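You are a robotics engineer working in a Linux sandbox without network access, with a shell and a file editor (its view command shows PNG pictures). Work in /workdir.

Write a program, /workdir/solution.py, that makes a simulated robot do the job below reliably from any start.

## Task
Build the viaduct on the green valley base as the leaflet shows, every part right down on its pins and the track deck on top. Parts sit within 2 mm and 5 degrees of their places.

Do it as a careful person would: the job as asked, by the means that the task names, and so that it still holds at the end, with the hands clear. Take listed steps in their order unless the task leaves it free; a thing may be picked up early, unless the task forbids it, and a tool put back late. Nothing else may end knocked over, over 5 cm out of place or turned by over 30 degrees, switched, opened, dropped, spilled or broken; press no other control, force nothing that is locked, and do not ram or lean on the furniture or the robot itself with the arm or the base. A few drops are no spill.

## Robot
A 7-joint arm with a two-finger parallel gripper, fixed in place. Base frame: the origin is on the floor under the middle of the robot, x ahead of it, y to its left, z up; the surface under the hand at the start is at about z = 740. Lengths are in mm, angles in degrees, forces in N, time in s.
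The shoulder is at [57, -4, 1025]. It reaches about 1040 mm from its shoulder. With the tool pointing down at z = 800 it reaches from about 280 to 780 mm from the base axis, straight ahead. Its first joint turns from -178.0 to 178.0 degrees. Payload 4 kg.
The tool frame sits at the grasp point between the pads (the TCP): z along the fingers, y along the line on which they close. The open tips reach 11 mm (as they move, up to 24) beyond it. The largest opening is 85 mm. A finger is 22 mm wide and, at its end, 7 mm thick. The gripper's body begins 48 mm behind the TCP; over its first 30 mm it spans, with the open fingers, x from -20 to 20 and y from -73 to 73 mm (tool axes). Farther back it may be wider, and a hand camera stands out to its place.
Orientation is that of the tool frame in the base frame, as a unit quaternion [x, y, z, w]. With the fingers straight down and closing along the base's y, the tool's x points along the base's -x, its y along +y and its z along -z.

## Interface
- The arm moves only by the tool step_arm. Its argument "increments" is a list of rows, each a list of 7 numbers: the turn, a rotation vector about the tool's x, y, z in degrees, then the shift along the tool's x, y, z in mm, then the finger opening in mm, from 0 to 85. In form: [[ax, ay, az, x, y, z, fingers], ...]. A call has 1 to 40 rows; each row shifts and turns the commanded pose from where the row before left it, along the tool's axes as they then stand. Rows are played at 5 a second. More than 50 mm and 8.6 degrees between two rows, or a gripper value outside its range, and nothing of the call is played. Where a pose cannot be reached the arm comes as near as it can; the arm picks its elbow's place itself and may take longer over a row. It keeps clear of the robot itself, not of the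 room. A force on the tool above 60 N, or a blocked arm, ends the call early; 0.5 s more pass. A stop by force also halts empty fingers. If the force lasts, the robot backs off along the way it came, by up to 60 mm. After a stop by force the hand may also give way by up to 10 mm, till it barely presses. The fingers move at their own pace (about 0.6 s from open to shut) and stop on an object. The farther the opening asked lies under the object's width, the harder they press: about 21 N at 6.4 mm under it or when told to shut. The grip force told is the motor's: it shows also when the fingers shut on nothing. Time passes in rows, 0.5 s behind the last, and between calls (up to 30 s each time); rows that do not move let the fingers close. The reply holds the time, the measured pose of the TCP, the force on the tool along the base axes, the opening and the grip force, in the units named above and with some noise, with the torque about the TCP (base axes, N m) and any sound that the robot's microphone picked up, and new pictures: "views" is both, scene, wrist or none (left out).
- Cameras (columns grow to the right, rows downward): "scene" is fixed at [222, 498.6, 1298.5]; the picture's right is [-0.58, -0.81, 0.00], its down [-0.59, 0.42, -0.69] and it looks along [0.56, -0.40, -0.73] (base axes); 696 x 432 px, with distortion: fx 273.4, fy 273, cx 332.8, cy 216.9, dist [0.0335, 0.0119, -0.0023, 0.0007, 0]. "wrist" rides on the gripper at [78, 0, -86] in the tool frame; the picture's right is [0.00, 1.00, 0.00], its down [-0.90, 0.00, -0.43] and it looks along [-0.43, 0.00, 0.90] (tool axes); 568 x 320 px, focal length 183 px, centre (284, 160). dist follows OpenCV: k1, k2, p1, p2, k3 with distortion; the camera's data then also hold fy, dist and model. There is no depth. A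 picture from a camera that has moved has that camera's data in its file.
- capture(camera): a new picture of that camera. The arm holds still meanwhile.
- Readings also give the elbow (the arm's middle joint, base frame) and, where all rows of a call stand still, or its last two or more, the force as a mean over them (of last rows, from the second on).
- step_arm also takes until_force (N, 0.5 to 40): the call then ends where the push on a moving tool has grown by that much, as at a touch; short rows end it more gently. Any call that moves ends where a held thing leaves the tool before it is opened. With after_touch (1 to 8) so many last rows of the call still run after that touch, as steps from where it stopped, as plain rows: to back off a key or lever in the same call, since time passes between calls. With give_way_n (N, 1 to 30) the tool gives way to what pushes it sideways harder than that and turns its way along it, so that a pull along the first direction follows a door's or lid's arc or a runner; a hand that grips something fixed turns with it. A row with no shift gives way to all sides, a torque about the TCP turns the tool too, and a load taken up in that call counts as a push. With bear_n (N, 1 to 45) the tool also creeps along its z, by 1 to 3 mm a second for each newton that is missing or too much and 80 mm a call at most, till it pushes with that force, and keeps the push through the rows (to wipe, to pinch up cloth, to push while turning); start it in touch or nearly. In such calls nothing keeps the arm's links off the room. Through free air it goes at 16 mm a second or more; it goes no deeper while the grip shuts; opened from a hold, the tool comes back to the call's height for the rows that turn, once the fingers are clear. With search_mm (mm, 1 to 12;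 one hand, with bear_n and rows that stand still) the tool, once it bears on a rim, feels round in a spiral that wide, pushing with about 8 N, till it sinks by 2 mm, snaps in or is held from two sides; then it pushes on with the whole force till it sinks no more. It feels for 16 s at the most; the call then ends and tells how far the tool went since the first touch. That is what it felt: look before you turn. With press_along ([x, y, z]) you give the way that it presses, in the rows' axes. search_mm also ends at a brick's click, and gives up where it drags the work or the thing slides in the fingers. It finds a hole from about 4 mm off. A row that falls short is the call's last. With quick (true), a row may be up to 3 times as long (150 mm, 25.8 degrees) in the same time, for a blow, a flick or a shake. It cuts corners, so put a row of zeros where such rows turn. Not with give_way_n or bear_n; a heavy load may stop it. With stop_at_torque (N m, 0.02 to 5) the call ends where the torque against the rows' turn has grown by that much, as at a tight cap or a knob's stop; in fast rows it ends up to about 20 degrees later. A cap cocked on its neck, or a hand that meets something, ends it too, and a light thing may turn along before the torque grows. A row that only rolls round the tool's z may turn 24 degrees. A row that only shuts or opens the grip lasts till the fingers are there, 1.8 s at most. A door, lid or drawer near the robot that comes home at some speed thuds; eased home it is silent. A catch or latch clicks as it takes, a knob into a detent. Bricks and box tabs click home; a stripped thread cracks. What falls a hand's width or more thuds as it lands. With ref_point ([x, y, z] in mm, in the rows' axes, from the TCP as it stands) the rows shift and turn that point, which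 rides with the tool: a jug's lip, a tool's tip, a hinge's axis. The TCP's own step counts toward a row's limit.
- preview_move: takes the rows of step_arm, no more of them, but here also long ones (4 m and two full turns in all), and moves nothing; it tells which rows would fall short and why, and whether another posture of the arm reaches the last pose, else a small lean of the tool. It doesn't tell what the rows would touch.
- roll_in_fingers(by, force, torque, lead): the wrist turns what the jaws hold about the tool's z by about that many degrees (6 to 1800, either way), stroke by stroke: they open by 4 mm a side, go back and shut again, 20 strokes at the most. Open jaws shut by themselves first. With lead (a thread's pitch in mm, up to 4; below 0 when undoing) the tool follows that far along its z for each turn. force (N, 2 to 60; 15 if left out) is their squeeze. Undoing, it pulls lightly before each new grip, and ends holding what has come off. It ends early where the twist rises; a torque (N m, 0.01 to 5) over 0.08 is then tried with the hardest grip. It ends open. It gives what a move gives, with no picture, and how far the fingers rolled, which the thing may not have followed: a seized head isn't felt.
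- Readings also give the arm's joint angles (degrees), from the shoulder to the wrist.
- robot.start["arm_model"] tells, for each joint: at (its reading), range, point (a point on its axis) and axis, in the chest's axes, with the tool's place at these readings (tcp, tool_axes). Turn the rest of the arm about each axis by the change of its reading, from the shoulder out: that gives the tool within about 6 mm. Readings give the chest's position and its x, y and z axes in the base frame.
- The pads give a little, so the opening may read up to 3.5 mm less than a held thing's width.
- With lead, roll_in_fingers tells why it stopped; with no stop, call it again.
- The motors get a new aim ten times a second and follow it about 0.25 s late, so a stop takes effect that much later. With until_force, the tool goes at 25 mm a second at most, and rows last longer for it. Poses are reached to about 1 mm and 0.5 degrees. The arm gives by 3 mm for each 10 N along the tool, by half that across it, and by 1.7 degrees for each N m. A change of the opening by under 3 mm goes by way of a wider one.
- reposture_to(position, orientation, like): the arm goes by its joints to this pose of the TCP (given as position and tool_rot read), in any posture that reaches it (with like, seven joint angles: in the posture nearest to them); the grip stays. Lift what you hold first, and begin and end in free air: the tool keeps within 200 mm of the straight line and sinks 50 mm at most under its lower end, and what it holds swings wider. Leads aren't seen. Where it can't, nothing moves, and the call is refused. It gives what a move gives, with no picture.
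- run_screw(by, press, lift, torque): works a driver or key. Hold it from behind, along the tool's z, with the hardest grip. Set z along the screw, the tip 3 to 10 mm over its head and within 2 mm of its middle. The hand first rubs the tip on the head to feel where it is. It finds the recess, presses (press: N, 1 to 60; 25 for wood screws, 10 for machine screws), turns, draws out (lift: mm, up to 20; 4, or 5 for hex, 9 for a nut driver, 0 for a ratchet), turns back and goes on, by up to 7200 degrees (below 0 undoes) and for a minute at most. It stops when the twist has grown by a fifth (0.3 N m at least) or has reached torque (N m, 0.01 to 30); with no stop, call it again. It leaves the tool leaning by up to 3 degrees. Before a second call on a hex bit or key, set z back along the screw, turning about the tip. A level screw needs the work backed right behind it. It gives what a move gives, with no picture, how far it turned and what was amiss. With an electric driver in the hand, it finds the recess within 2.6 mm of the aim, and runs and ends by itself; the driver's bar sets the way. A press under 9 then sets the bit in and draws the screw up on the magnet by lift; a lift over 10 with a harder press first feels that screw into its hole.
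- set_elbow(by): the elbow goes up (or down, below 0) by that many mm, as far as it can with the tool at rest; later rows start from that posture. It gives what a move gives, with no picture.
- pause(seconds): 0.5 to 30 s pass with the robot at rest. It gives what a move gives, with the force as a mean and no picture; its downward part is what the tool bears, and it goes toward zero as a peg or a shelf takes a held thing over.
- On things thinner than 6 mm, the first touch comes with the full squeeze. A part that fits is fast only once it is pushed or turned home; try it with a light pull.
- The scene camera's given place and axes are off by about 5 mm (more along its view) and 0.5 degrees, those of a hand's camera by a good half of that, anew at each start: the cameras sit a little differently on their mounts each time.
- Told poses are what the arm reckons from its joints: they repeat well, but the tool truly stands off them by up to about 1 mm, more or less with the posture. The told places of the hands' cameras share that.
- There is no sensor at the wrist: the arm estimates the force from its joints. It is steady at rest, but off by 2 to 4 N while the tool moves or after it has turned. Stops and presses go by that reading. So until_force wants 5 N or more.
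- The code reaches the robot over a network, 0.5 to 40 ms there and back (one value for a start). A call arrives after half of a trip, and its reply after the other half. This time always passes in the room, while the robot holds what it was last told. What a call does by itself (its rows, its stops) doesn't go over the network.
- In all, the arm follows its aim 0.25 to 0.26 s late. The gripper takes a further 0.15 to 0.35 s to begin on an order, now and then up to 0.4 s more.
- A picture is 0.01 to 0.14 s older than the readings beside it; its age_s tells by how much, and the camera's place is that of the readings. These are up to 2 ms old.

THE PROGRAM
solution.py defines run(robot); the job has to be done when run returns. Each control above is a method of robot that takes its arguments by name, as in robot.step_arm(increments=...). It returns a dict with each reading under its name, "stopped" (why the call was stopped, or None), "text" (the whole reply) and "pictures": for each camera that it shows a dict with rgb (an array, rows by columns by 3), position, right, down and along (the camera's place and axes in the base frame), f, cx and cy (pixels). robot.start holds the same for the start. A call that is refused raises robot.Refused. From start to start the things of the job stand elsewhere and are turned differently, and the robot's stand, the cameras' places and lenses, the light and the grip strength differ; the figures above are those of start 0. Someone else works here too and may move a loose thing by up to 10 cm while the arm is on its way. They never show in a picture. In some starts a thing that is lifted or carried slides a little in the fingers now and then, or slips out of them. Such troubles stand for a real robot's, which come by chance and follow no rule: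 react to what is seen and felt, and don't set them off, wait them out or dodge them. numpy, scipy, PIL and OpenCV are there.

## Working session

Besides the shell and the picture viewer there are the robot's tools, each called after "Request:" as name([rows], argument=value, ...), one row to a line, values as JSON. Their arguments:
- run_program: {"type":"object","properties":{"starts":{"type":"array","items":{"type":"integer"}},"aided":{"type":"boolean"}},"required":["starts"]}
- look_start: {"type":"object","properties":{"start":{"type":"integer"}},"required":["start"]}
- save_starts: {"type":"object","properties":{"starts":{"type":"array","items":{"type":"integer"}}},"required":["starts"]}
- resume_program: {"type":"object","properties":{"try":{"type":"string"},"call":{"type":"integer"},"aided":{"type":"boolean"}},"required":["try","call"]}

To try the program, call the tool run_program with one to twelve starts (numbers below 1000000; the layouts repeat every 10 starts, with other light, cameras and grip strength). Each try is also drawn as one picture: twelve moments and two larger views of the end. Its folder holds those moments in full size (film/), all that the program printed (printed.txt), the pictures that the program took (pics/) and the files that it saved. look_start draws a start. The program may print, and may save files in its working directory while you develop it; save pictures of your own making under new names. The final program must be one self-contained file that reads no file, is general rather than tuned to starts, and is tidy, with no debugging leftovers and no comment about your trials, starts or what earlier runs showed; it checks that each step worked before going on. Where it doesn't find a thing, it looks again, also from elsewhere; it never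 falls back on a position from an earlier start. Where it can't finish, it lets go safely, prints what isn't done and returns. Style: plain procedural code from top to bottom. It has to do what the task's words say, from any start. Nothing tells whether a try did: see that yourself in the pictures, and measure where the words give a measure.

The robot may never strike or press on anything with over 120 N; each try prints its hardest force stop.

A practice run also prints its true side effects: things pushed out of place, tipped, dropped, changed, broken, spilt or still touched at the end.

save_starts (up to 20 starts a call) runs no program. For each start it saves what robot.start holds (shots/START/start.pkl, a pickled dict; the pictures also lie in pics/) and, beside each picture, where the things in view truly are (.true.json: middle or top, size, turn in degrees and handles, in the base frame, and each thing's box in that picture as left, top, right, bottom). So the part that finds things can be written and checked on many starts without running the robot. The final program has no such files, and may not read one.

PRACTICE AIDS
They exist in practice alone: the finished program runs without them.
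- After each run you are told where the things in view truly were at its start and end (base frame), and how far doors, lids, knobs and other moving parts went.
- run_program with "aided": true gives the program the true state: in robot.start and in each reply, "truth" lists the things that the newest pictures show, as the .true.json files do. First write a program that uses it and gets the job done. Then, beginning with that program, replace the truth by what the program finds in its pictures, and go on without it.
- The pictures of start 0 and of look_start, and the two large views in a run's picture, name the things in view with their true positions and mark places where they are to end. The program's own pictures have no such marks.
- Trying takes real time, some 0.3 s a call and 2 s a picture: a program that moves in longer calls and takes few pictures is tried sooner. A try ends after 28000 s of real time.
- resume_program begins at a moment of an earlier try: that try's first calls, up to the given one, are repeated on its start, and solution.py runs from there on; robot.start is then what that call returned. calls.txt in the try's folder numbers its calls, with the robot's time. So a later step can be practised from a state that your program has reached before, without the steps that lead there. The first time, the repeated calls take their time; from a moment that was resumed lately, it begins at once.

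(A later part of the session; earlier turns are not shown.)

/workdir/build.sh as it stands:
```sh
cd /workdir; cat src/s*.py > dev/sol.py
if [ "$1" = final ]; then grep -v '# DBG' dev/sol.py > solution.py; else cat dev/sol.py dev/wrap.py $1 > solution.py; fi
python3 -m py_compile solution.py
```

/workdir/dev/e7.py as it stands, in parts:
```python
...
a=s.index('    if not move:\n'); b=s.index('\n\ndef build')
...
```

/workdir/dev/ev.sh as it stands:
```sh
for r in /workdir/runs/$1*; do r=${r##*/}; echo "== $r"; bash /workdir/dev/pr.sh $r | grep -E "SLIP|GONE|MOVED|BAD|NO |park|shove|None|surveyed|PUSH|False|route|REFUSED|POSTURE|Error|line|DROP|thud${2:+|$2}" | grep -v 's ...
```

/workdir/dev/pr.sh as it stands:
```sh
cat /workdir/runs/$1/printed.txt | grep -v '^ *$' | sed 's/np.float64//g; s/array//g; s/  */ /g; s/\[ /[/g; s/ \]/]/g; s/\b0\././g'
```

Request:
run_program(starts=[122,124,125,127,128,129,130,131,133,136])

```text
start 122: the program ran to its end; ended at 743 s after 379 calls; force stops 0; side effects: none; picture: runs/036_start122/film.png
truly, at the start (base frame, mm): stone abutment middle [569.0, -217.0, 771.0], turned -122.0 degrees; stone abutment middle [475.0, 232.0, 771.0], turned 69.0 degrees; pier footing middle [599.0, 337.0, 751.0], turned -135.0 degrees; short stone pier middle [352.0, -234.0, 763.0], turned -45.0 degrees; pier cap middle [792.0, 285.0, 748.0], turned -23.0 degrees; pier footing middle [408.0, -10.0, 751.0], turned 176.0 degrees; tall stone pier middle [374.0, -111.0, 775.0], turned 71.0 degrees; pier cap middle [540.0, 176.0, 748.0], turned 163.0 degrees; pier footing middle [600.0, 94.0, 751.0], turned -93.0 degrees; medium stone pier middle [597.0, -114.0, 769.0], turned 110.0 degrees; pier cap middle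 [446.0, -289.0, 748.0], turned 178.0 degrees; girder span middle [618.0, 208.0, 748.0], turned -56.0 degrees; girder span middle [602.0, -38.0, 748.0], turned 20.0 degrees; girder span middle [349.0, 103.0, 748.0], turned 39.0 degrees; girder span middle [551.0, -308.0, 748.0], turned 33.0 degrees; track deck middle [492.0, -7.0, 748.0], turned -90.0 degrees
truly, at the end (base frame, mm): stone abutment middle [720.0, -197.0, 831.0], turned -91.0 degrees; stone abutment middle [720.0, 183.0, 831.0], turned 90.0 degrees; pier footing middle [720.0, -97.0, 775.0], turned -90.0 degrees; short stone pier middle [720.0, 83.0, 813.0], turned 90.0 degrees; pier cap middle [720.0, -7.0, 836.0], turned -89.0 degrees; pier footing middle [720.0, -7.0, 763.0], turned 90.0 degrees; tall stone pier middle [720.0, -7.0, 801.0], turned -90.0 degrees; pier cap middle [720.0, 83.0, 836.0], turned -91.0 degrees; pier footing middle [720.0, 83.0, 787.0], turned -90.0 degrees; medium stone pier middle [720.0, -97.0, 807.0], turned 90.0 degrees; pier cap middle [720.0, -97.0, 836.0], turned -90.0 degrees; girder span middle [720.0, -52.0, 848.0], turned -90.0 degrees; girder span middle [720.0, 128.0, 848.0], turned 90.0 degrees; girder span middle [720.0, 38.0, 848.0], turned 90.0 degrees; girder span middle [720.0, -142.0, 848.0], turned 90.0 degrees; track deck middle [720.0, -6.0, 857.0], turned -90.0 degrees

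start 124: the program ran to its end; ended at 837 s after 408 calls; force stops 0; side effects: none; picture: runs/036_start124/film.png
truly, at the start (base frame, mm): stone abutment middle [390.0, -193.0, 771.0], turned 147.0 degrees; stone abutment middle [626.0, 319.0, 771.0], turned -164.0 degrees; pier footing middle [556.0, 245.0, 751.0], turned 125.0 degrees; short stone pier middle [418.0, -73.0, 763.0], turned 109.0 degrees; pier cap middle [437.0, 358.0, 748.0], turned -133.0 degrees; pier footing middle [604.0, -60.0, 751.0], turned 103.0 degrees; tall stone pier middle [324.0, -97.0, 775.0], turned -178.0 degrees; pier cap middle [711.0, 309.0, 748.0], turned 50.0 degrees; pier footing middle [591.0, 78.0, 751.0], turned -174.0 degrees; medium stone pier middle [650.0, 134.0, 769.0], turned -62.0 degrees; pier cap middle [374.0, 35.0, 748.0], turned 95.0 degrees; girder span middle [401.0, 232.0, 748.0], turned 51.0 degrees; girder span middle [647.0, 52.0, 748.0], turned -84.0 degrees; girder span middle [521.0, -214.0, 748.0], turned -16.0 degrees; girder span middle [563.0, -140.0, 748.0], turned -31.0 degrees; track deck middle [477.0, 103.0, 748.0], turned -90.0 degrees
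truly, at the end (base frame, mm): stone abutment middle [720.0, -147.0, 831.0], turned -90.0 degrees; stone abutment middle [720.0, 233.0, 831.0], turned 90.0 degrees; pier footing middle [720.0, -47.0, 775.0], turned 90.0 degrees; short stone pier middle [720.0, 133.0, 813.0], turned -90.0 degrees; pier cap middle [720.0, 133.0, 836.0], turned -90.0 degrees; pier footing middle [720.0, 133.0, 787.0], turned 90.0 degrees; tall stone pier middle [720.0, 43.0, 801.0], turned -90.0 degrees; pier cap middle [720.0, -47.0, 836.0], turned 90.0 degrees; pier footing middle [720.0, 43.0, 763.0], turned 90.0 degrees; medium stone pier middle [720.0, -47.0, 807.0], turned 89.0 degrees; pier cap middle [720.0, 43.0, 836.0], turned -89.0 degrees; girder span middle [720.0, 178.0, 848.0], turned -90.0 degrees; girder span middle [720.0, -92.0, 848.0], turned 90.0 degrees; girder span middle [720.0, -2.0, 848.0], turned 90.0 degrees; girder span middle [720.0, 88.0, 848.0], turned -90.0 degrees; track deck middle [720.0, 44.0, 857.0], turned -90.0 degrees

start 125: the program ran to its end; ended at 986 s after 470 calls; force stops 0; side effects: none; picture: runs/036_start125/film.png
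truly, at the start (base frame, mm): stone abutment middle [448.0, -155.0, 771.0], turned 5.0 degrees; stone abutment middle [629.0, 359.0, 771.0], turned -176.0 degrees; pier footing middle [780.0, 317.0, 751.0], turned 3.0 degrees; short stone pier middle [654.0, -244.0, 763.0], turned 141.0 degrees; pier cap middle [478.0, 43.0, 748.0], turned -75.0 degrees; pier footing middle [649.0, 75.0, 751.0], turned 79.0 degrees; tall stone pier middle [731.0, -205.0, 775.0], turned -37.0 degrees; pier cap middle [673.0, -99.0, 748.0], turned 24.0 degrees; pier footing middle [647.0, 243.0, 751.0], turned -18.0 degrees; medium stone pier middle [616.0, -143.0, 769.0], turned -96.0 degrees; pier cap middle [535.0, -183.0, 748.0], turned 31.0 degrees; girder span middle [675.0, 1.0, 748.0], turned -30.0 degrees; girder span middle [442.0, 292.0, 748.0], turned -175.0 degrees; girder span middle [395.0, 68.0, 748.0], turned -29.0 degrees; girder span middle [456.0, -62.0, 748.0], turned 154.0 degrees; track deck middle [557.0, 113.0, 748.0], turned -92.0 degrees
truly, at the end (base frame, mm): stone abutment middle [770.0, -148.0, 831.0], turned -90.0 degrees; stone abutment middle [770.0, 233.0, 831.0], turned 90.0 degrees; pier footing middle [770.0, -48.0, 775.0], turned 90.0 degrees; short stone pier middle [770.0, 133.0, 813.0], turned -90.0 degrees; pier cap middle [770.0, 43.0, 836.0], turned 90.0 degrees; pier footing middle [770.0, 133.0, 787.0], turned 91.0 degrees; tall stone pier middle [770.0, 42.0, 801.0], turned 90.0 degrees; pier cap middle [770.0, 133.0, 836.0], turned 89.0 degrees; pier footing middle [770.0, 43.0, 763.0], turned -90.0 degrees; medium stone pier middle [770.0, -48.0, 807.0], turned 90.0 degrees; pier cap middle [770.0, -48.0, 836.0], turned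 90.0 degrees; girder span middle [770.0, 178.0, 848.0], turned 90.0 degrees; girder span middle [770.0, -92.0, 848.0], turned -90.0 degrees; girder span middle [770.0, -2.0, 848.0], turned 90.0 degrees; girder span middle [770.0, 88.0, 848.0], turned 90.0 degrees; track deck middle [770.0, 43.0, 857.0], turned 90.0 degrees

start 127: the program ran to its end; ended at 1079 s after 511 calls; force stops 0; side effects: none; picture: runs/036_start127/film.png
truly, at the start (base frame, mm): stone abutment middle [463.0, 14.0, 771.0], turned 24.0 degrees; stone abutment middle [791.0, 287.0, 771.0], turned 57.0 degrees; pier footing middle [441.0, 160.0, 751.0], turned -89.0 degrees; short stone pier middle [538.0, -290.0, 763.0], turned 148.0 degrees; pier cap middle [507.0, -117.0, 748.0], turned -8.0 degrees; pier footing middle [429.0, 226.0, 751.0], turned 101.0 degrees; tall stone pier middle [422.0, -115.0, 775.0], turned -84.0 degrees; pier cap middle [663.0, -4.0, 748.0], turned 4.0 degrees; pier footing middle [631.0, 286.0, 751.0], turned 118.0 degrees; medium stone pier middle [638.0, -202.0, 769.0], turned -69.0 degrees; girder span middle [662.0, 99.0, 748.0], turned -102.0 degrees; girder span middle [719.0, 228.0, 748.0], turned 5.0 degrees; girder span middle [412.0, -211.0, 748.0], turned 17.0 degrees; girder span middle [676.0, -82.0, 748.0], turned 156.0 degrees; track deck middle [563.0, -27.0, 748.0], turned -88.0 degrees
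truly, at the end (base frame, mm): stone abutment middle [770.0, -197.0, 831.0], turned -90.0 degrees; stone abutment middle [770.0, 183.0, 831.0], turned 90.0 degrees; pier footing middle [770.0, -97.0, 775.0], turned -90.0 degrees; short stone pier middle [770.0, 83.0, 813.0], turned -90.0 degrees; pier cap middle [770.0, 83.0, 836.0], turned 90.0 degrees; pier footing middle [770.0, -7.0, 763.0], turned -90.0 degrees; tall stone pier middle [770.0, -7.0, 801.0], turned -90.0 degrees; pier cap middle [770.0, -97.0, 836.0], turned -90.0 degrees; pier footing middle [770.0, 83.0, 787.0], turned 90.0 degrees; medium stone pier middle [770.0, -97.0, 807.0], turned 90.0 degrees; pier cap middle [770.0, -7.0, 836.0], turned -90.0 degrees; girder span middle [770.0, 38.0, 848.0], turned 90.0 degrees; girder span middle [770.0, -142.0, 848.0], turned -90.0 degrees; girder span middle [770.0, -52.0, 848.0], turned 90.0 degrees; girder span middle [769.0, 128.0, 848.0], turned -90.0 degrees; track deck middle [769.0, -6.0, 857.0], turned -90.0 degrees

start 128: the program ran to its end; ended at 855 s after 415 calls; force stops 0; side effects: none; picture: runs/036_start128/film.png
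truly, at the start (base frame, mm): stone abutment middle [450.0, -42.0, 771.0], turned 55.0 degrees; stone abutment middle [477.0, 203.0, 771.0], turned -41.0 degrees; pier footing middle [613.0, 119.0, 751.0], turned -8.0 degrees; short stone pier middle [622.0, 44.0, 763.0], turned -174.0 degrees; pier cap middle [693.0, -75.0, 748.0], turned -99.0 degrees; pier footing middle [818.0, 335.0, 751.0], turned -42.0 degrees; tall stone pier middle [591.0, -60.0, 775.0], turned -164.0 degrees; pier cap middle [723.0, -208.0, 748.0], turned -154.0 degrees; pier footing middle [477.0, 66.0, 751.0], turned -139.0 degrees; medium stone pier middle [687.0, 63.0, 769.0], turned -132.0 degrees; pier cap middle [381.0, 47.0, 748.0], turned -68.0 degrees; girder span middle [609.0, 266.0, 748.0], turned 160.0 degrees; girder span middle [548.0, 358.0, 748.0], turned 22.0 degrees; girder span middle [646.0, -196.0, 748.0], turned -110.0 degrees; girder span middle [438.0, -171.0, 748.0], turned -154.0 degrees; track deck middle [542.0, 43.0, 748.0], turned -90.0 degrees
truly, at the end (base frame, mm): stone abutment middle [770.0, -147.0, 831.0], turned -90.0 degrees; stone abutment middle [770.0, 233.0, 831.0], turned 90.0 degrees; pier footing middle [770.0, 43.0, 763.0], turned -90.0 degrees; short stone pier middle [770.0, 133.0, 813.0], turned 90.0 degrees; pier cap middle [770.0, 43.0, 836.0], turned -90.0 degrees; pier footing middle [770.0, -47.0, 775.0], turned -90.0 degrees; tall stone pier middle [770.0, 42.0, 801.0], turned -90.0 degrees; pier cap middle [770.0, -47.0, 836.0], turned 90.0 degrees; pier footing middle [770.0, 133.0, 787.0], turned -90.0 degrees; medium stone pier middle [770.0, -47.0, 807.0], turned -91.0 degrees; pier cap middle [770.0, 133.0, 836.0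], turned -91.0 degrees; girder span middle [770.0, 178.0, 848.0], turned -90.0 degrees; girder span middle [770.0, 88.0, 848.0], turned 90.0 degrees; girder span middle [770.0, -2.0, 848.0], turned -90.0 degrees; girder span middle [770.0, -92.0, 848.0], turned -90.0 degrees; track deck middle [771.0, 43.0, 857.0], turned 90.0 degrees

start 129: the program ran to its end; ended at 976 s after 453 calls; force stops 0; side effects: none; picture: runs/036_start129/film.png
truly, at the start (base frame, mm): stone abutment middle [447.0, -140.0, 771.0], turned 167.0 degrees; stone abutment middle [579.0, 53.0, 771.0], turned -170.0 degrees; pier footing middle [777.0, 176.0, 751.0], turned 46.0 degrees; short stone pier middle [568.0, -402.0, 763.0], turned -124.0 degrees; pier cap middle [602.0, -120.0, 748.0], turned 38.0 degrees; pier footing middle [645.0, -8.0, 751.0], turned -174.0 degrees; tall stone pier middle [579.0, -239.0, 775.0], turned -103.0 degrees; pier cap middle [361.0, -119.0, 748.0], turned -153.0 degrees; pier footing middle [671.0, 177.0, 751.0], turned 10.0 degrees; medium stone pier middle [618.0, -300.0, 769.0], turned 12.0 degrees; pier cap middle [651.0, -243.0, 748.0], turned -163.0 degrees; girder span middle [427.0, 160.0, 748.0], turned 151.0 degrees; girder span middle [378.0, 30.0, 748.0], turned -81.0 degrees; girder span middle [444.0, -307.0, 748.0], turned 168.0 degrees; girder span middle [392.0, -201.0, 748.0], turned 176.0 degrees; track deck middle [510.0, -70.0, 748.0], turned -90.0 degrees
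truly, at the end (base frame, mm): stone abutment middle [720.0, -297.0, 831.0], turned -90.0 degrees; stone abutment middle [720.0, 83.0, 831.0], turned 90.0 degrees; pier footing middle [720.0, -107.0, 763.0], turned 90.0 degrees; short stone pier middle [720.0, -17.0, 813.0], turned 90.0 degrees; pier cap middle [720.0, -17.0, 836.0], turned -90.0 degrees; pier footing middle [720.0, -197.0, 775.0], turned -90.0 degrees; tall stone pier middle [721.0, -107.0, 801.0], turned -90.0 degrees; pier cap middle [720.0, -107.0, 836.0], turned 89.0 degrees; pier footing middle [720.0, -17.0, 787.0], turned -90.0 degrees; medium stone pier middle [720.0, -197.0, 807.0], turned 90.0 degrees; pier cap middle [720.0, -197.0, 836.0], turned -90.0 degrees; girder span middle [720.0, -152.0, 848.0], turned 90.0 degrees; girder span middle [720.0, -242.0, 848.0], turned 90.0 degrees; girder span middle [720.0, -62.0, 848.0], turned 90.0 degrees; girder span middle [720.0, 28.0, 848.0], turned 90.0 degrees; track deck middle [720.0, -106.0, 857.0], turned 90.0 degrees

start 130: the program ran to its end; ended at 903 s after 437 calls; force stops 0; side effects: none; picture: runs/036_start130/film.png
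truly, at the start (base frame, mm): stone abutment middle [608.0, -347.0, 771.0], turned 78.0 degrees; stone abutment middle [449.0, 127.0, 771.0], turned 11.0 degrees; pier footing middle [418.0, -9.0, 751.0], turned -155.0 degrees; short stone pier middle [540.0, -313.0, 763.0], turned -162.0 degrees; pier cap middle [437.0, 64.0, 748.0], turned -19.0 degrees; pier footing middle [491.0, 247.0, 751.0], turned 87.0 degrees; tall stone pier middle [664.0, -215.0, 775.0], turned 65.0 degrees; pier cap middle [642.0, -42.0, 748.0], turned -87.0 degrees; pier footing middle [691.0, 41.0, 751.0], turned 82.0 degrees; medium stone pier middle [688.0, -117.0, 769.0], turned -159.0 degrees; pier cap middle [591.0, -92.0, 748.0], turned 100.0 degrees; girder span middle [713.0, 231.0, 748.0], turned 14.0 degrees; girder span middle [588.0, 90.0, 748.0], turned -96.0 degrees; girder span middle [438.0, -189.0, 748.0], turned 24.0 degrees; girder span middle [421.0, -110.0, 748.0], turned -158.0 degrees; track deck middle [535.0, -56.0, 748.0], turned -91.0 degrees
truly, at the end (base frame, mm): stone abutment middle [770.0, -247.0, 831.0], turned -90.0 degrees; stone abutment middle [770.0, 133.0, 831.0], turned 89.0 degrees; pier footing middle [770.0, -57.0, 763.0], turned 90.0 degrees; short stone pier middle [770.0, 33.0, 813.0], turned 90.0 degrees; pier footing middle [770.0, 33.0, 787.0], turned 90.0 degrees; tall stone pier middle [770.0, -57.0, 801.0], turned 90.0 degrees; pier cap middle [770.0, -57.0, 836.0], turned -90.0 degrees; pier footing middle [770.0, -147.0, 775.0], turned 90.0 degrees; medium stone pier middle [770.0, -147.0, 807.0], turned 90.0 degrees; pier cap middle [770.0, 33.0, 836.0], turned -90.0 degrees; girder span middle [769.0, -12.0, 848.0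], turned -90.0 degrees; girder span middle [770.0, -192.0, 848.0], turned -90.0 degrees; girder span middle [770.0, -102.0, 848.0], turned 90.0 degrees; girder span middle [769.0, 78.0, 848.0], turned 90.0 degrees; track deck middle [769.0, -57.0, 857.0], turned -90.0 degrees; concrete buffer stop middle [544.0, 348.0, 754.0], turned -2.0 degrees

start 131: the program ran to its end; ended at 984 s after 484 calls; force stops 0; side effects: none; picture: runs/036_start131/film.png
truly, at the start (base frame, mm): stone abutment middle [606.0, -172.0, 771.0], turned -38.0 degrees; stone abutment middle [616.0, 161.0, 771.0], turned -178.0 degrees; pier footing middle [399.0, 251.0, 751.0], turned -94.0 degrees; short stone pier middle [703.0, -209.0, 763.0], turned 86.0 degrees; pier cap middle [623.0, -101.0, 748.0], turned 10.0 degrees; pier footing middle [458.0, 358.0, 751.0], turned -129.0 degrees; tall stone pier middle [567.0, -234.0, 775.0], turned -102.0 degrees; pier cap middle [541.0, 410.0, 748.0], turned -175.0 degrees; pier footing middle [587.0, 35.0, 751.0], turned -118.0 degrees; medium stone pier middle [540.0, -110.0, 769.0], turned 94.0 degrees; pier cap middle [558.0, 103.0, 748.0], turned -62.0 degrees; girder span middle [364.0, 149.0, 748.0], turned 120.0 degrees; girder span middle [644.0, 276.0, 748.0], turned -128.0 degrees; girder span middle [402.0, -63.0, 748.0], turned 66.0 degrees; girder span middle [378.0, -197.0, 748.0], turned 60.0 degrees; track deck middle [492.0, 43.0, 748.0], turned -90.0 degrees
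truly, at the end (base frame, mm): stone abutment middle [720.0, -148.0, 831.0], turned -90.0 degrees; stone abutment middle [720.0, 233.0, 831.0], turned 90.0 degrees; pier footing middle [720.0, -48.0, 775.0], turned 90.0 degrees; short stone pier middle [720.0, 133.0, 813.0], turned 90.0 degrees; pier cap middle [720.0, 43.0, 836.0], turned -90.0 degrees; pier footing middle [720.0, 133.0, 787.0], turned -90.0 degrees; tall stone pier middle [720.0, 42.0, 801.0], turned -91.0 degrees; pier cap middle [720.0, -48.0, 836.0], turned -90.0 degrees; pier footing middle [720.0, 43.0, 763.0], turned -90.0 degrees; medium stone pier middle [720.0, -48.0, 807.0], turned -90.0 degrees; pier cap middle [720.0, 133.0, 836.0], turned -89.0 degrees; girder span middle [720.0, -2.0, 848.0], turned 90.0 degrees; girder span middle [720.0, -93.0, 848.0], turned 90.0 degrees; girder span middle [720.0, 87.0, 848.0], turned 90.0 degrees; girder span middle [720.0, 178.0, 848.0], turned -90.0 degrees; track deck middle [720.0, 43.0, 857.0], turned -90.0 degrees

start 133: the program ran to its end; ended at 849 s after 412 calls; force stops 0; side effects: none; picture: runs/036_start133/film.png
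truly, at the start (base frame, mm): stone abutment middle [506.0, -377.0, 771.0], turned -166.0 degrees; stone abutment middle [569.0, -174.0, 771.0], turned 79.0 degrees; pier footing middle [603.0, -385.0, 751.0], turned -34.0 degrees; short stone pier middle [243.0, -437.0, 763.0], turned -117.0 degrees; pier cap middle [702.0, -194.0, 748.0], turned -16.0 degrees; pier footing middle [732.0, -293.0, 751.0], turned 39.0 degrees; tall stone pier middle [362.0, -274.0, 775.0], turned -118.0 degrees; pier cap middle [346.0, -667.0, 748.0], turned -140.0 degrees; pier footing middle [654.0, -295.0, 751.0], turned 55.0 degrees; medium stone pier middle [294.0, -635.0, 769.0], turned -117.0 degrees; pier cap middle [222.0, -491.0, 748.0], turned 137.0 degrees; girder span middle [462.0, -178.0, 748.0], turned 65.0 degrees; girder span middle [584.0, -261.0, 748.0], turned 32.0 degrees; girder span middle [421.0, -463.0, 748.0], turned -9.0 degrees; girder span middle [288.0, -293.0, 748.0], turned 112.0 degrees; track deck middle [406.0, -355.0, 748.0], turned -134.0 degrees
truly, at the end (base frame, mm): stone abutment middle [440.0, -649.0, 831.0], turned -135.0 degrees; stone abutment middle [709.0, -380.0, 831.0], turned 45.0 degrees; pier footing middle [511.0, -578.0, 775.0], turned 45.0 degrees; short stone pier middle [638.0, -450.0, 813.0], turned 46.0 degrees; pier cap middle [638.0, -450.0, 836.0], turned -134.0 degrees; pier footing middle [575.0, -514.0, 763.0], turned 45.0 degrees; tall stone pier middle [575.0, -514.0, 801.0], turned -135.0 degrees; pier cap middle [511.0, -578.0, 836.0], turned -136.0 degrees; pier footing middle [638.0, -450.0, 787.0], turned 45.0 degrees; medium stone pier middle [511.0, -578.0, 807.0], turned -135.0 degrees; pier cap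 middle [575.0, -514.0, 836.0], turned -135.0 degrees; girder span middle [543.0, -546.0, 848.0], turned -135.0 degrees; girder span middle [607.0, -482.0, 848.0], turned 45.0 degrees; girder span middle [670.0, -419.0, 848.0], turned -135.0 degrees; girder span middle [479.0, -610.0, 848.0], turned -135.0 degrees; track deck middle [575.0, -514.0, 857.0], turned -135.0 degrees

start 136: the program ran to its end; ended at 938 s after 447 calls; force stops 0; side effects: none; picture: runs/036_start136/film.png
truly, at the start (base frame, mm): stone abutment middle [795.0, -266.0, 771.0], turned 22.0 degrees; stone abutment middle [361.0, 102.0, 771.0], turned 108.0 degrees; pier footing middle [513.0, 265.0, 751.0], turned 58.0 degrees; short stone pier middle [318.0, -243.0, 763.0], turned -23.0 degrees; pier cap middle [704.0, -307.0, 748.0], turned -179.0 degrees; pier footing middle [433.0, 48.0, 751.0], turned -129.0 degrees; tall stone pier middle [371.0, -128.0, 775.0], turned -11.0 degrees; pier cap middle [582.0, 201.0, 748.0], turned 166.0 degrees; pier footing middle [594.0, 62.0, 751.0], turned 152.0 degrees; medium stone pier middle [644.0, -170.0, 769.0], turned -174.0 degrees; pier cap middle [449.0, -68.0, 748.0], turned 145.0 degrees; girder span middle [689.0, 196.0, 748.0], turned 47.0 degrees; girder span middle [602.0, -40.0, 748.0], turned 25.0 degrees; girder span middle [572.0, -227.0, 748.0], turned 121.0 degrees; girder span middle [424.0, -305.0, 748.0], turned 118.0 degrees; track deck middle [505.0, -63.0, 748.0], turned -90.0 degrees
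truly, at the end (base frame, mm): stone abutment middle [720.0, -247.0, 831.0], turned -90.0 degrees; stone abutment middle [720.0, 133.0, 831.0], turned 90.0 degrees; pier footing middle [720.0, -57.0, 763.0], turned -90.0 degrees; short stone pier middle [720.0, 33.0, 813.0], turned 90.0 degrees; pier cap middle [720.0, -147.0, 836.0], turned 90.0 degrees; pier footing middle [720.0, -147.0, 775.0], turned 90.0 degrees; tall stone pier middle [721.0, -57.0, 801.0], turned -90.0 degrees; pier cap middle [720.0, -57.0, 836.0], turned 90.0 degrees; pier footing middle [720.0, 33.0, 787.0], turned -90.0 degrees; medium stone pier middle [720.0, -147.0, 807.0], turned -90.0 degrees; pier cap middle [720.0, 33.0, 836.0], turned 89.0 degrees; girder span middle [720.0, -192.0, 848.0], turned 90.0 degrees; girder span middle [720.0, -12.0, 848.0], turned -90.0 degrees; girder span middle [720.0, 78.0, 848.0], turned -90.0 degrees; girder span middle [720.0, -101.0, 848.0], turned 90.0 degrees; track deck middle [720.0, -56.0, 857.0], turned 90.0 degrees
```

```bash
cd /workdir/dev && bash ev.sh 036 | grep -v route; cd ../runs/036_start130/pics; python3 - <<'E'
import glob,cv2,numpy as np
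f=sorted(glob.glob('*_wrist.png'))[-8:-4]
ims=[cv2.imread(x) for x in f]
cv2.imwrite('/workdir/tmp/a.png',np.vstack([np.hstack(ims[:2]),np.hstack(ims[2:])]))
E
```

```text
== 036_start122
== 036_start124
[292] STEP girder 135 park girder [647. 52.] [. . 1.] 6.4
[305] parked -.04
== 036_start125
[75] BAD GRIP
[137] STEP footing 90 park footing [779. 318.] [. . 1.] 7.8
# 150 REFUSED reposture_to it found no way there; nothing moved
# 151 REFUSED reposture_to it found no way there; nothing moved
[156] parked .87
== 036_start127
[78] SLIPPED [439.6 160.1 811.2]
[223] SLIPPED [662.7 -3.5 852.8]
[263] STEP cap 0 shove cap [769. -254.] [. . 1.] 4.5
[318] STEP cap 90 park cap [700. -3.] [-1. . .] 3.6
[333] parked -.11
== 036_start128
[210] parked -.54
== 036_start129
[108] STEP footing 90 park footing [645. -8.] [. . 1.] 2.8
[122] parked .81
[280] parked .1
== 036_start130
[50] STEP abutment 190 park abutment [608. -347.] [. . 1.] .8
[66] parked .57
[115] BAD GRIP
== 036_start131
[143] parked -.1
[275] SLIPPED [541.6 404.6 853.5]
# 364 POSTURE [-. 56. -. 43. . 80. -90.] [27.0 18.9 2.0 120.2 -1.4 40.9 -85.0]
[365] SLIPPED [368.2 149.2 875.5]
== 036_start133
[107] STEP footing 90 park footing [604. -385.] [. . 1.] 3.0
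[120] parked -.53
== 036_start136
[237] parked .1
[288] BAD GRIP
```

View /workdir/tmp/a.png

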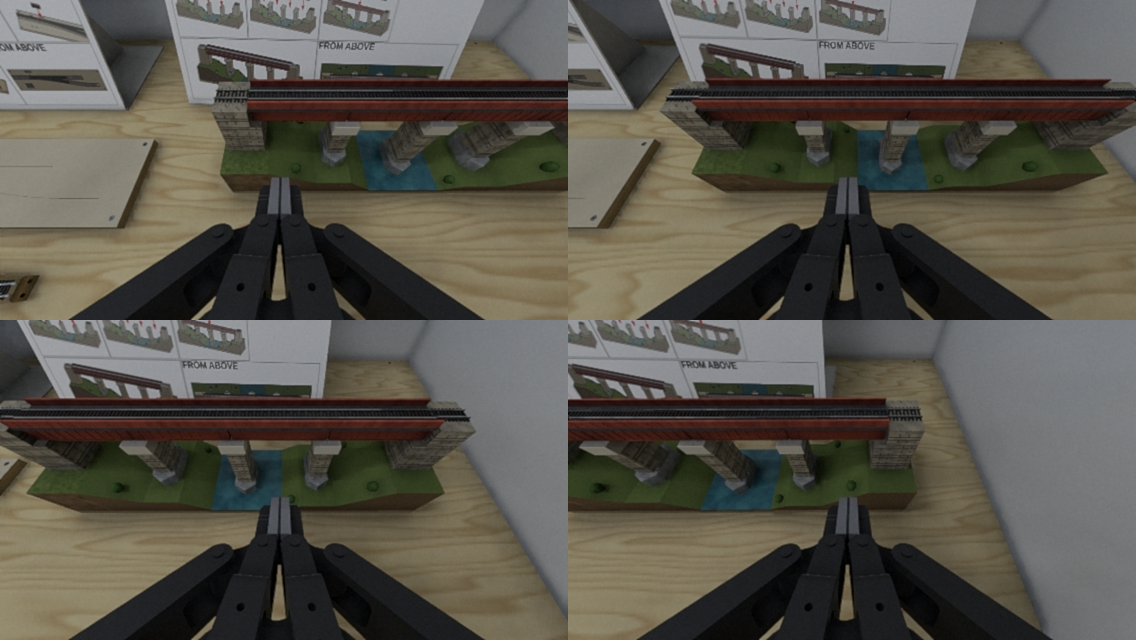

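```bash
cd /workdir && bash build.sh final && wc -l solution.py && grep -n "DBG\|note(\|dbg\|dd(\|open(\|pickle\|truth" solution.py; awk 'length>100{print FILENAME": "FNR": "length}' solution.py; python3 -m pyflakes solution.py 2>&1 | head; python3 -m pycodestyle --max-line-length=100 solution.py 2>&1 | head; python3 - <<'E'
import ast,re
s=open('/workdir/solution.py').read()
t=ast.parse(s)
names=[n.name for n in t.body if isinstance(n,ast.FunctionDef)]+[x.id for n in t.body if isinstance(n,ast.Assign) for tg in n.targets for x in ast.walk(tg) if isinstance(x,ast.Name)]
print('unused',[n for n in names if len(re.findall(r'\b'+n+r'\b',s))<2])
print('dups',[n for n in set(names) if names.count(n)>1])
L=s.split('\n')
for i,l in enumerate(L):
    if l.startswith('def ') and not (L[i-1]=='' and (L[i-2]=='' or L[i-2].startswith('# ---'))): print('spacing',i+1,l)
    if l=='' and L[i-1]=='' and L[i-2]=='': print('triple',i+1)
    if l!=l.rstrip(): print('trail',i+1)
# unused locals / args
for f in ast.walk(t):
    if isinstance(f,ast.FunctionDef):
        st={n.id for n in ast.walk(f) if isinstance(n,ast.Name) and isinstance(n.ctx,ast.Store)}|{a.arg for a in f.args.args}
        ld={n.id for n in ast.walk(f) if isinstance(n,ast.Name) and isinstance(n.ctx,ast.Load)}
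        if st-ld-{'_'}: print(f.name,st-ld-{'_'})
print(repr(s[-60:]))
E
grep -n -A4 "keeping track" solution.py; grep -n "print(" solution.py; grep -n -i "start\b\|trial\|earlier\|tried" solution.py | grep '"""\|#'
```

```text
2300 solution.py
2191:    job["begun"].add(step)
python3.13: No module named pyflakes
python3.13: No module named pycodestyle
unused []
dups []
'not steps_left(job):\n        print("The viaduct is built.")\n'
1792:# ---------------------------------------------------------------- keeping track of the parts
1793-
1794-def lose(job, thing, place):
1795-    """Notes that a part is no longer where it was thought to be, and where to look for it."""
1796-    job["loose"] = all_but(job["loose"], thing)
1993:        print(f"The {job['held']['kind']} slipped out of the fingers and will be looked for.")
2296:        print("The valley base was not found.")
2298:        print(f"Not done: the {kind} at {x} mm from the middle of the base.")
2300:        print("The viaduct is built.")
```

```bash
cd /workdir && ls tmp | head -80 | tr '\n' ' '; ls runs | head -14 | tr '\n' ' '; cp solution.py tmp/final_037.py; md5sum solution.py
```

```text
D.pkl Ea.pkl Eb.pkl a.png b.png b0.png b1.png b2.png b3.png behind_0.pkl behind_1.pkl behind_2.pkl behind_3.pkl cal0.pkl cal_009_0.pkl cal_009_1.pkl cal_009_4.pkl cal_012_22.pkl cal_012_24.pkl cal_012_25.pkl cal_012_27.pkl cand0.pkl cand1.pkl carry_017_start40_406.pkl carry_017_start45_755.pkl cols.pkl e1.py e2.py e3.py e4.py e5.py e6.py emb0.txt emb1.txt emb4.txt ep_012_start20.pkl ep_012_start21.pkl ep_012_start22.pkl ep_012_start23.pkl ep_012_start24.pkl ep_012_start25.pkl ep_012_start26.pkl ep_012_start27.pkl ep_012_start28.pkl ep_012_start29.pkl first job0.pkl job1.pkl job11.pkl job14.pkl job16.pkl job17.pkl job19.pkl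 job2.pkl job3.pkl job4.pkl job5.pkl job6.pkl job7.pkl job8.pkl map0.png map1.png map11.png map14.png map16.png map17.png map19.png map2.png map3.png map4.png map5.png map6.png map7.png map8.png o0 o1 o1.txt o2 o2.txt plan_018_start57_249.pkl 002_start1 003_start0 004_start0 005_start0 006_start7 007_start0 007_start1 007_start19 007_start2 007_start3 007_start4 007_start5 007_start6 007_start7 947d0f8483230c497f91ce0ee4d89b06  solution.py
```

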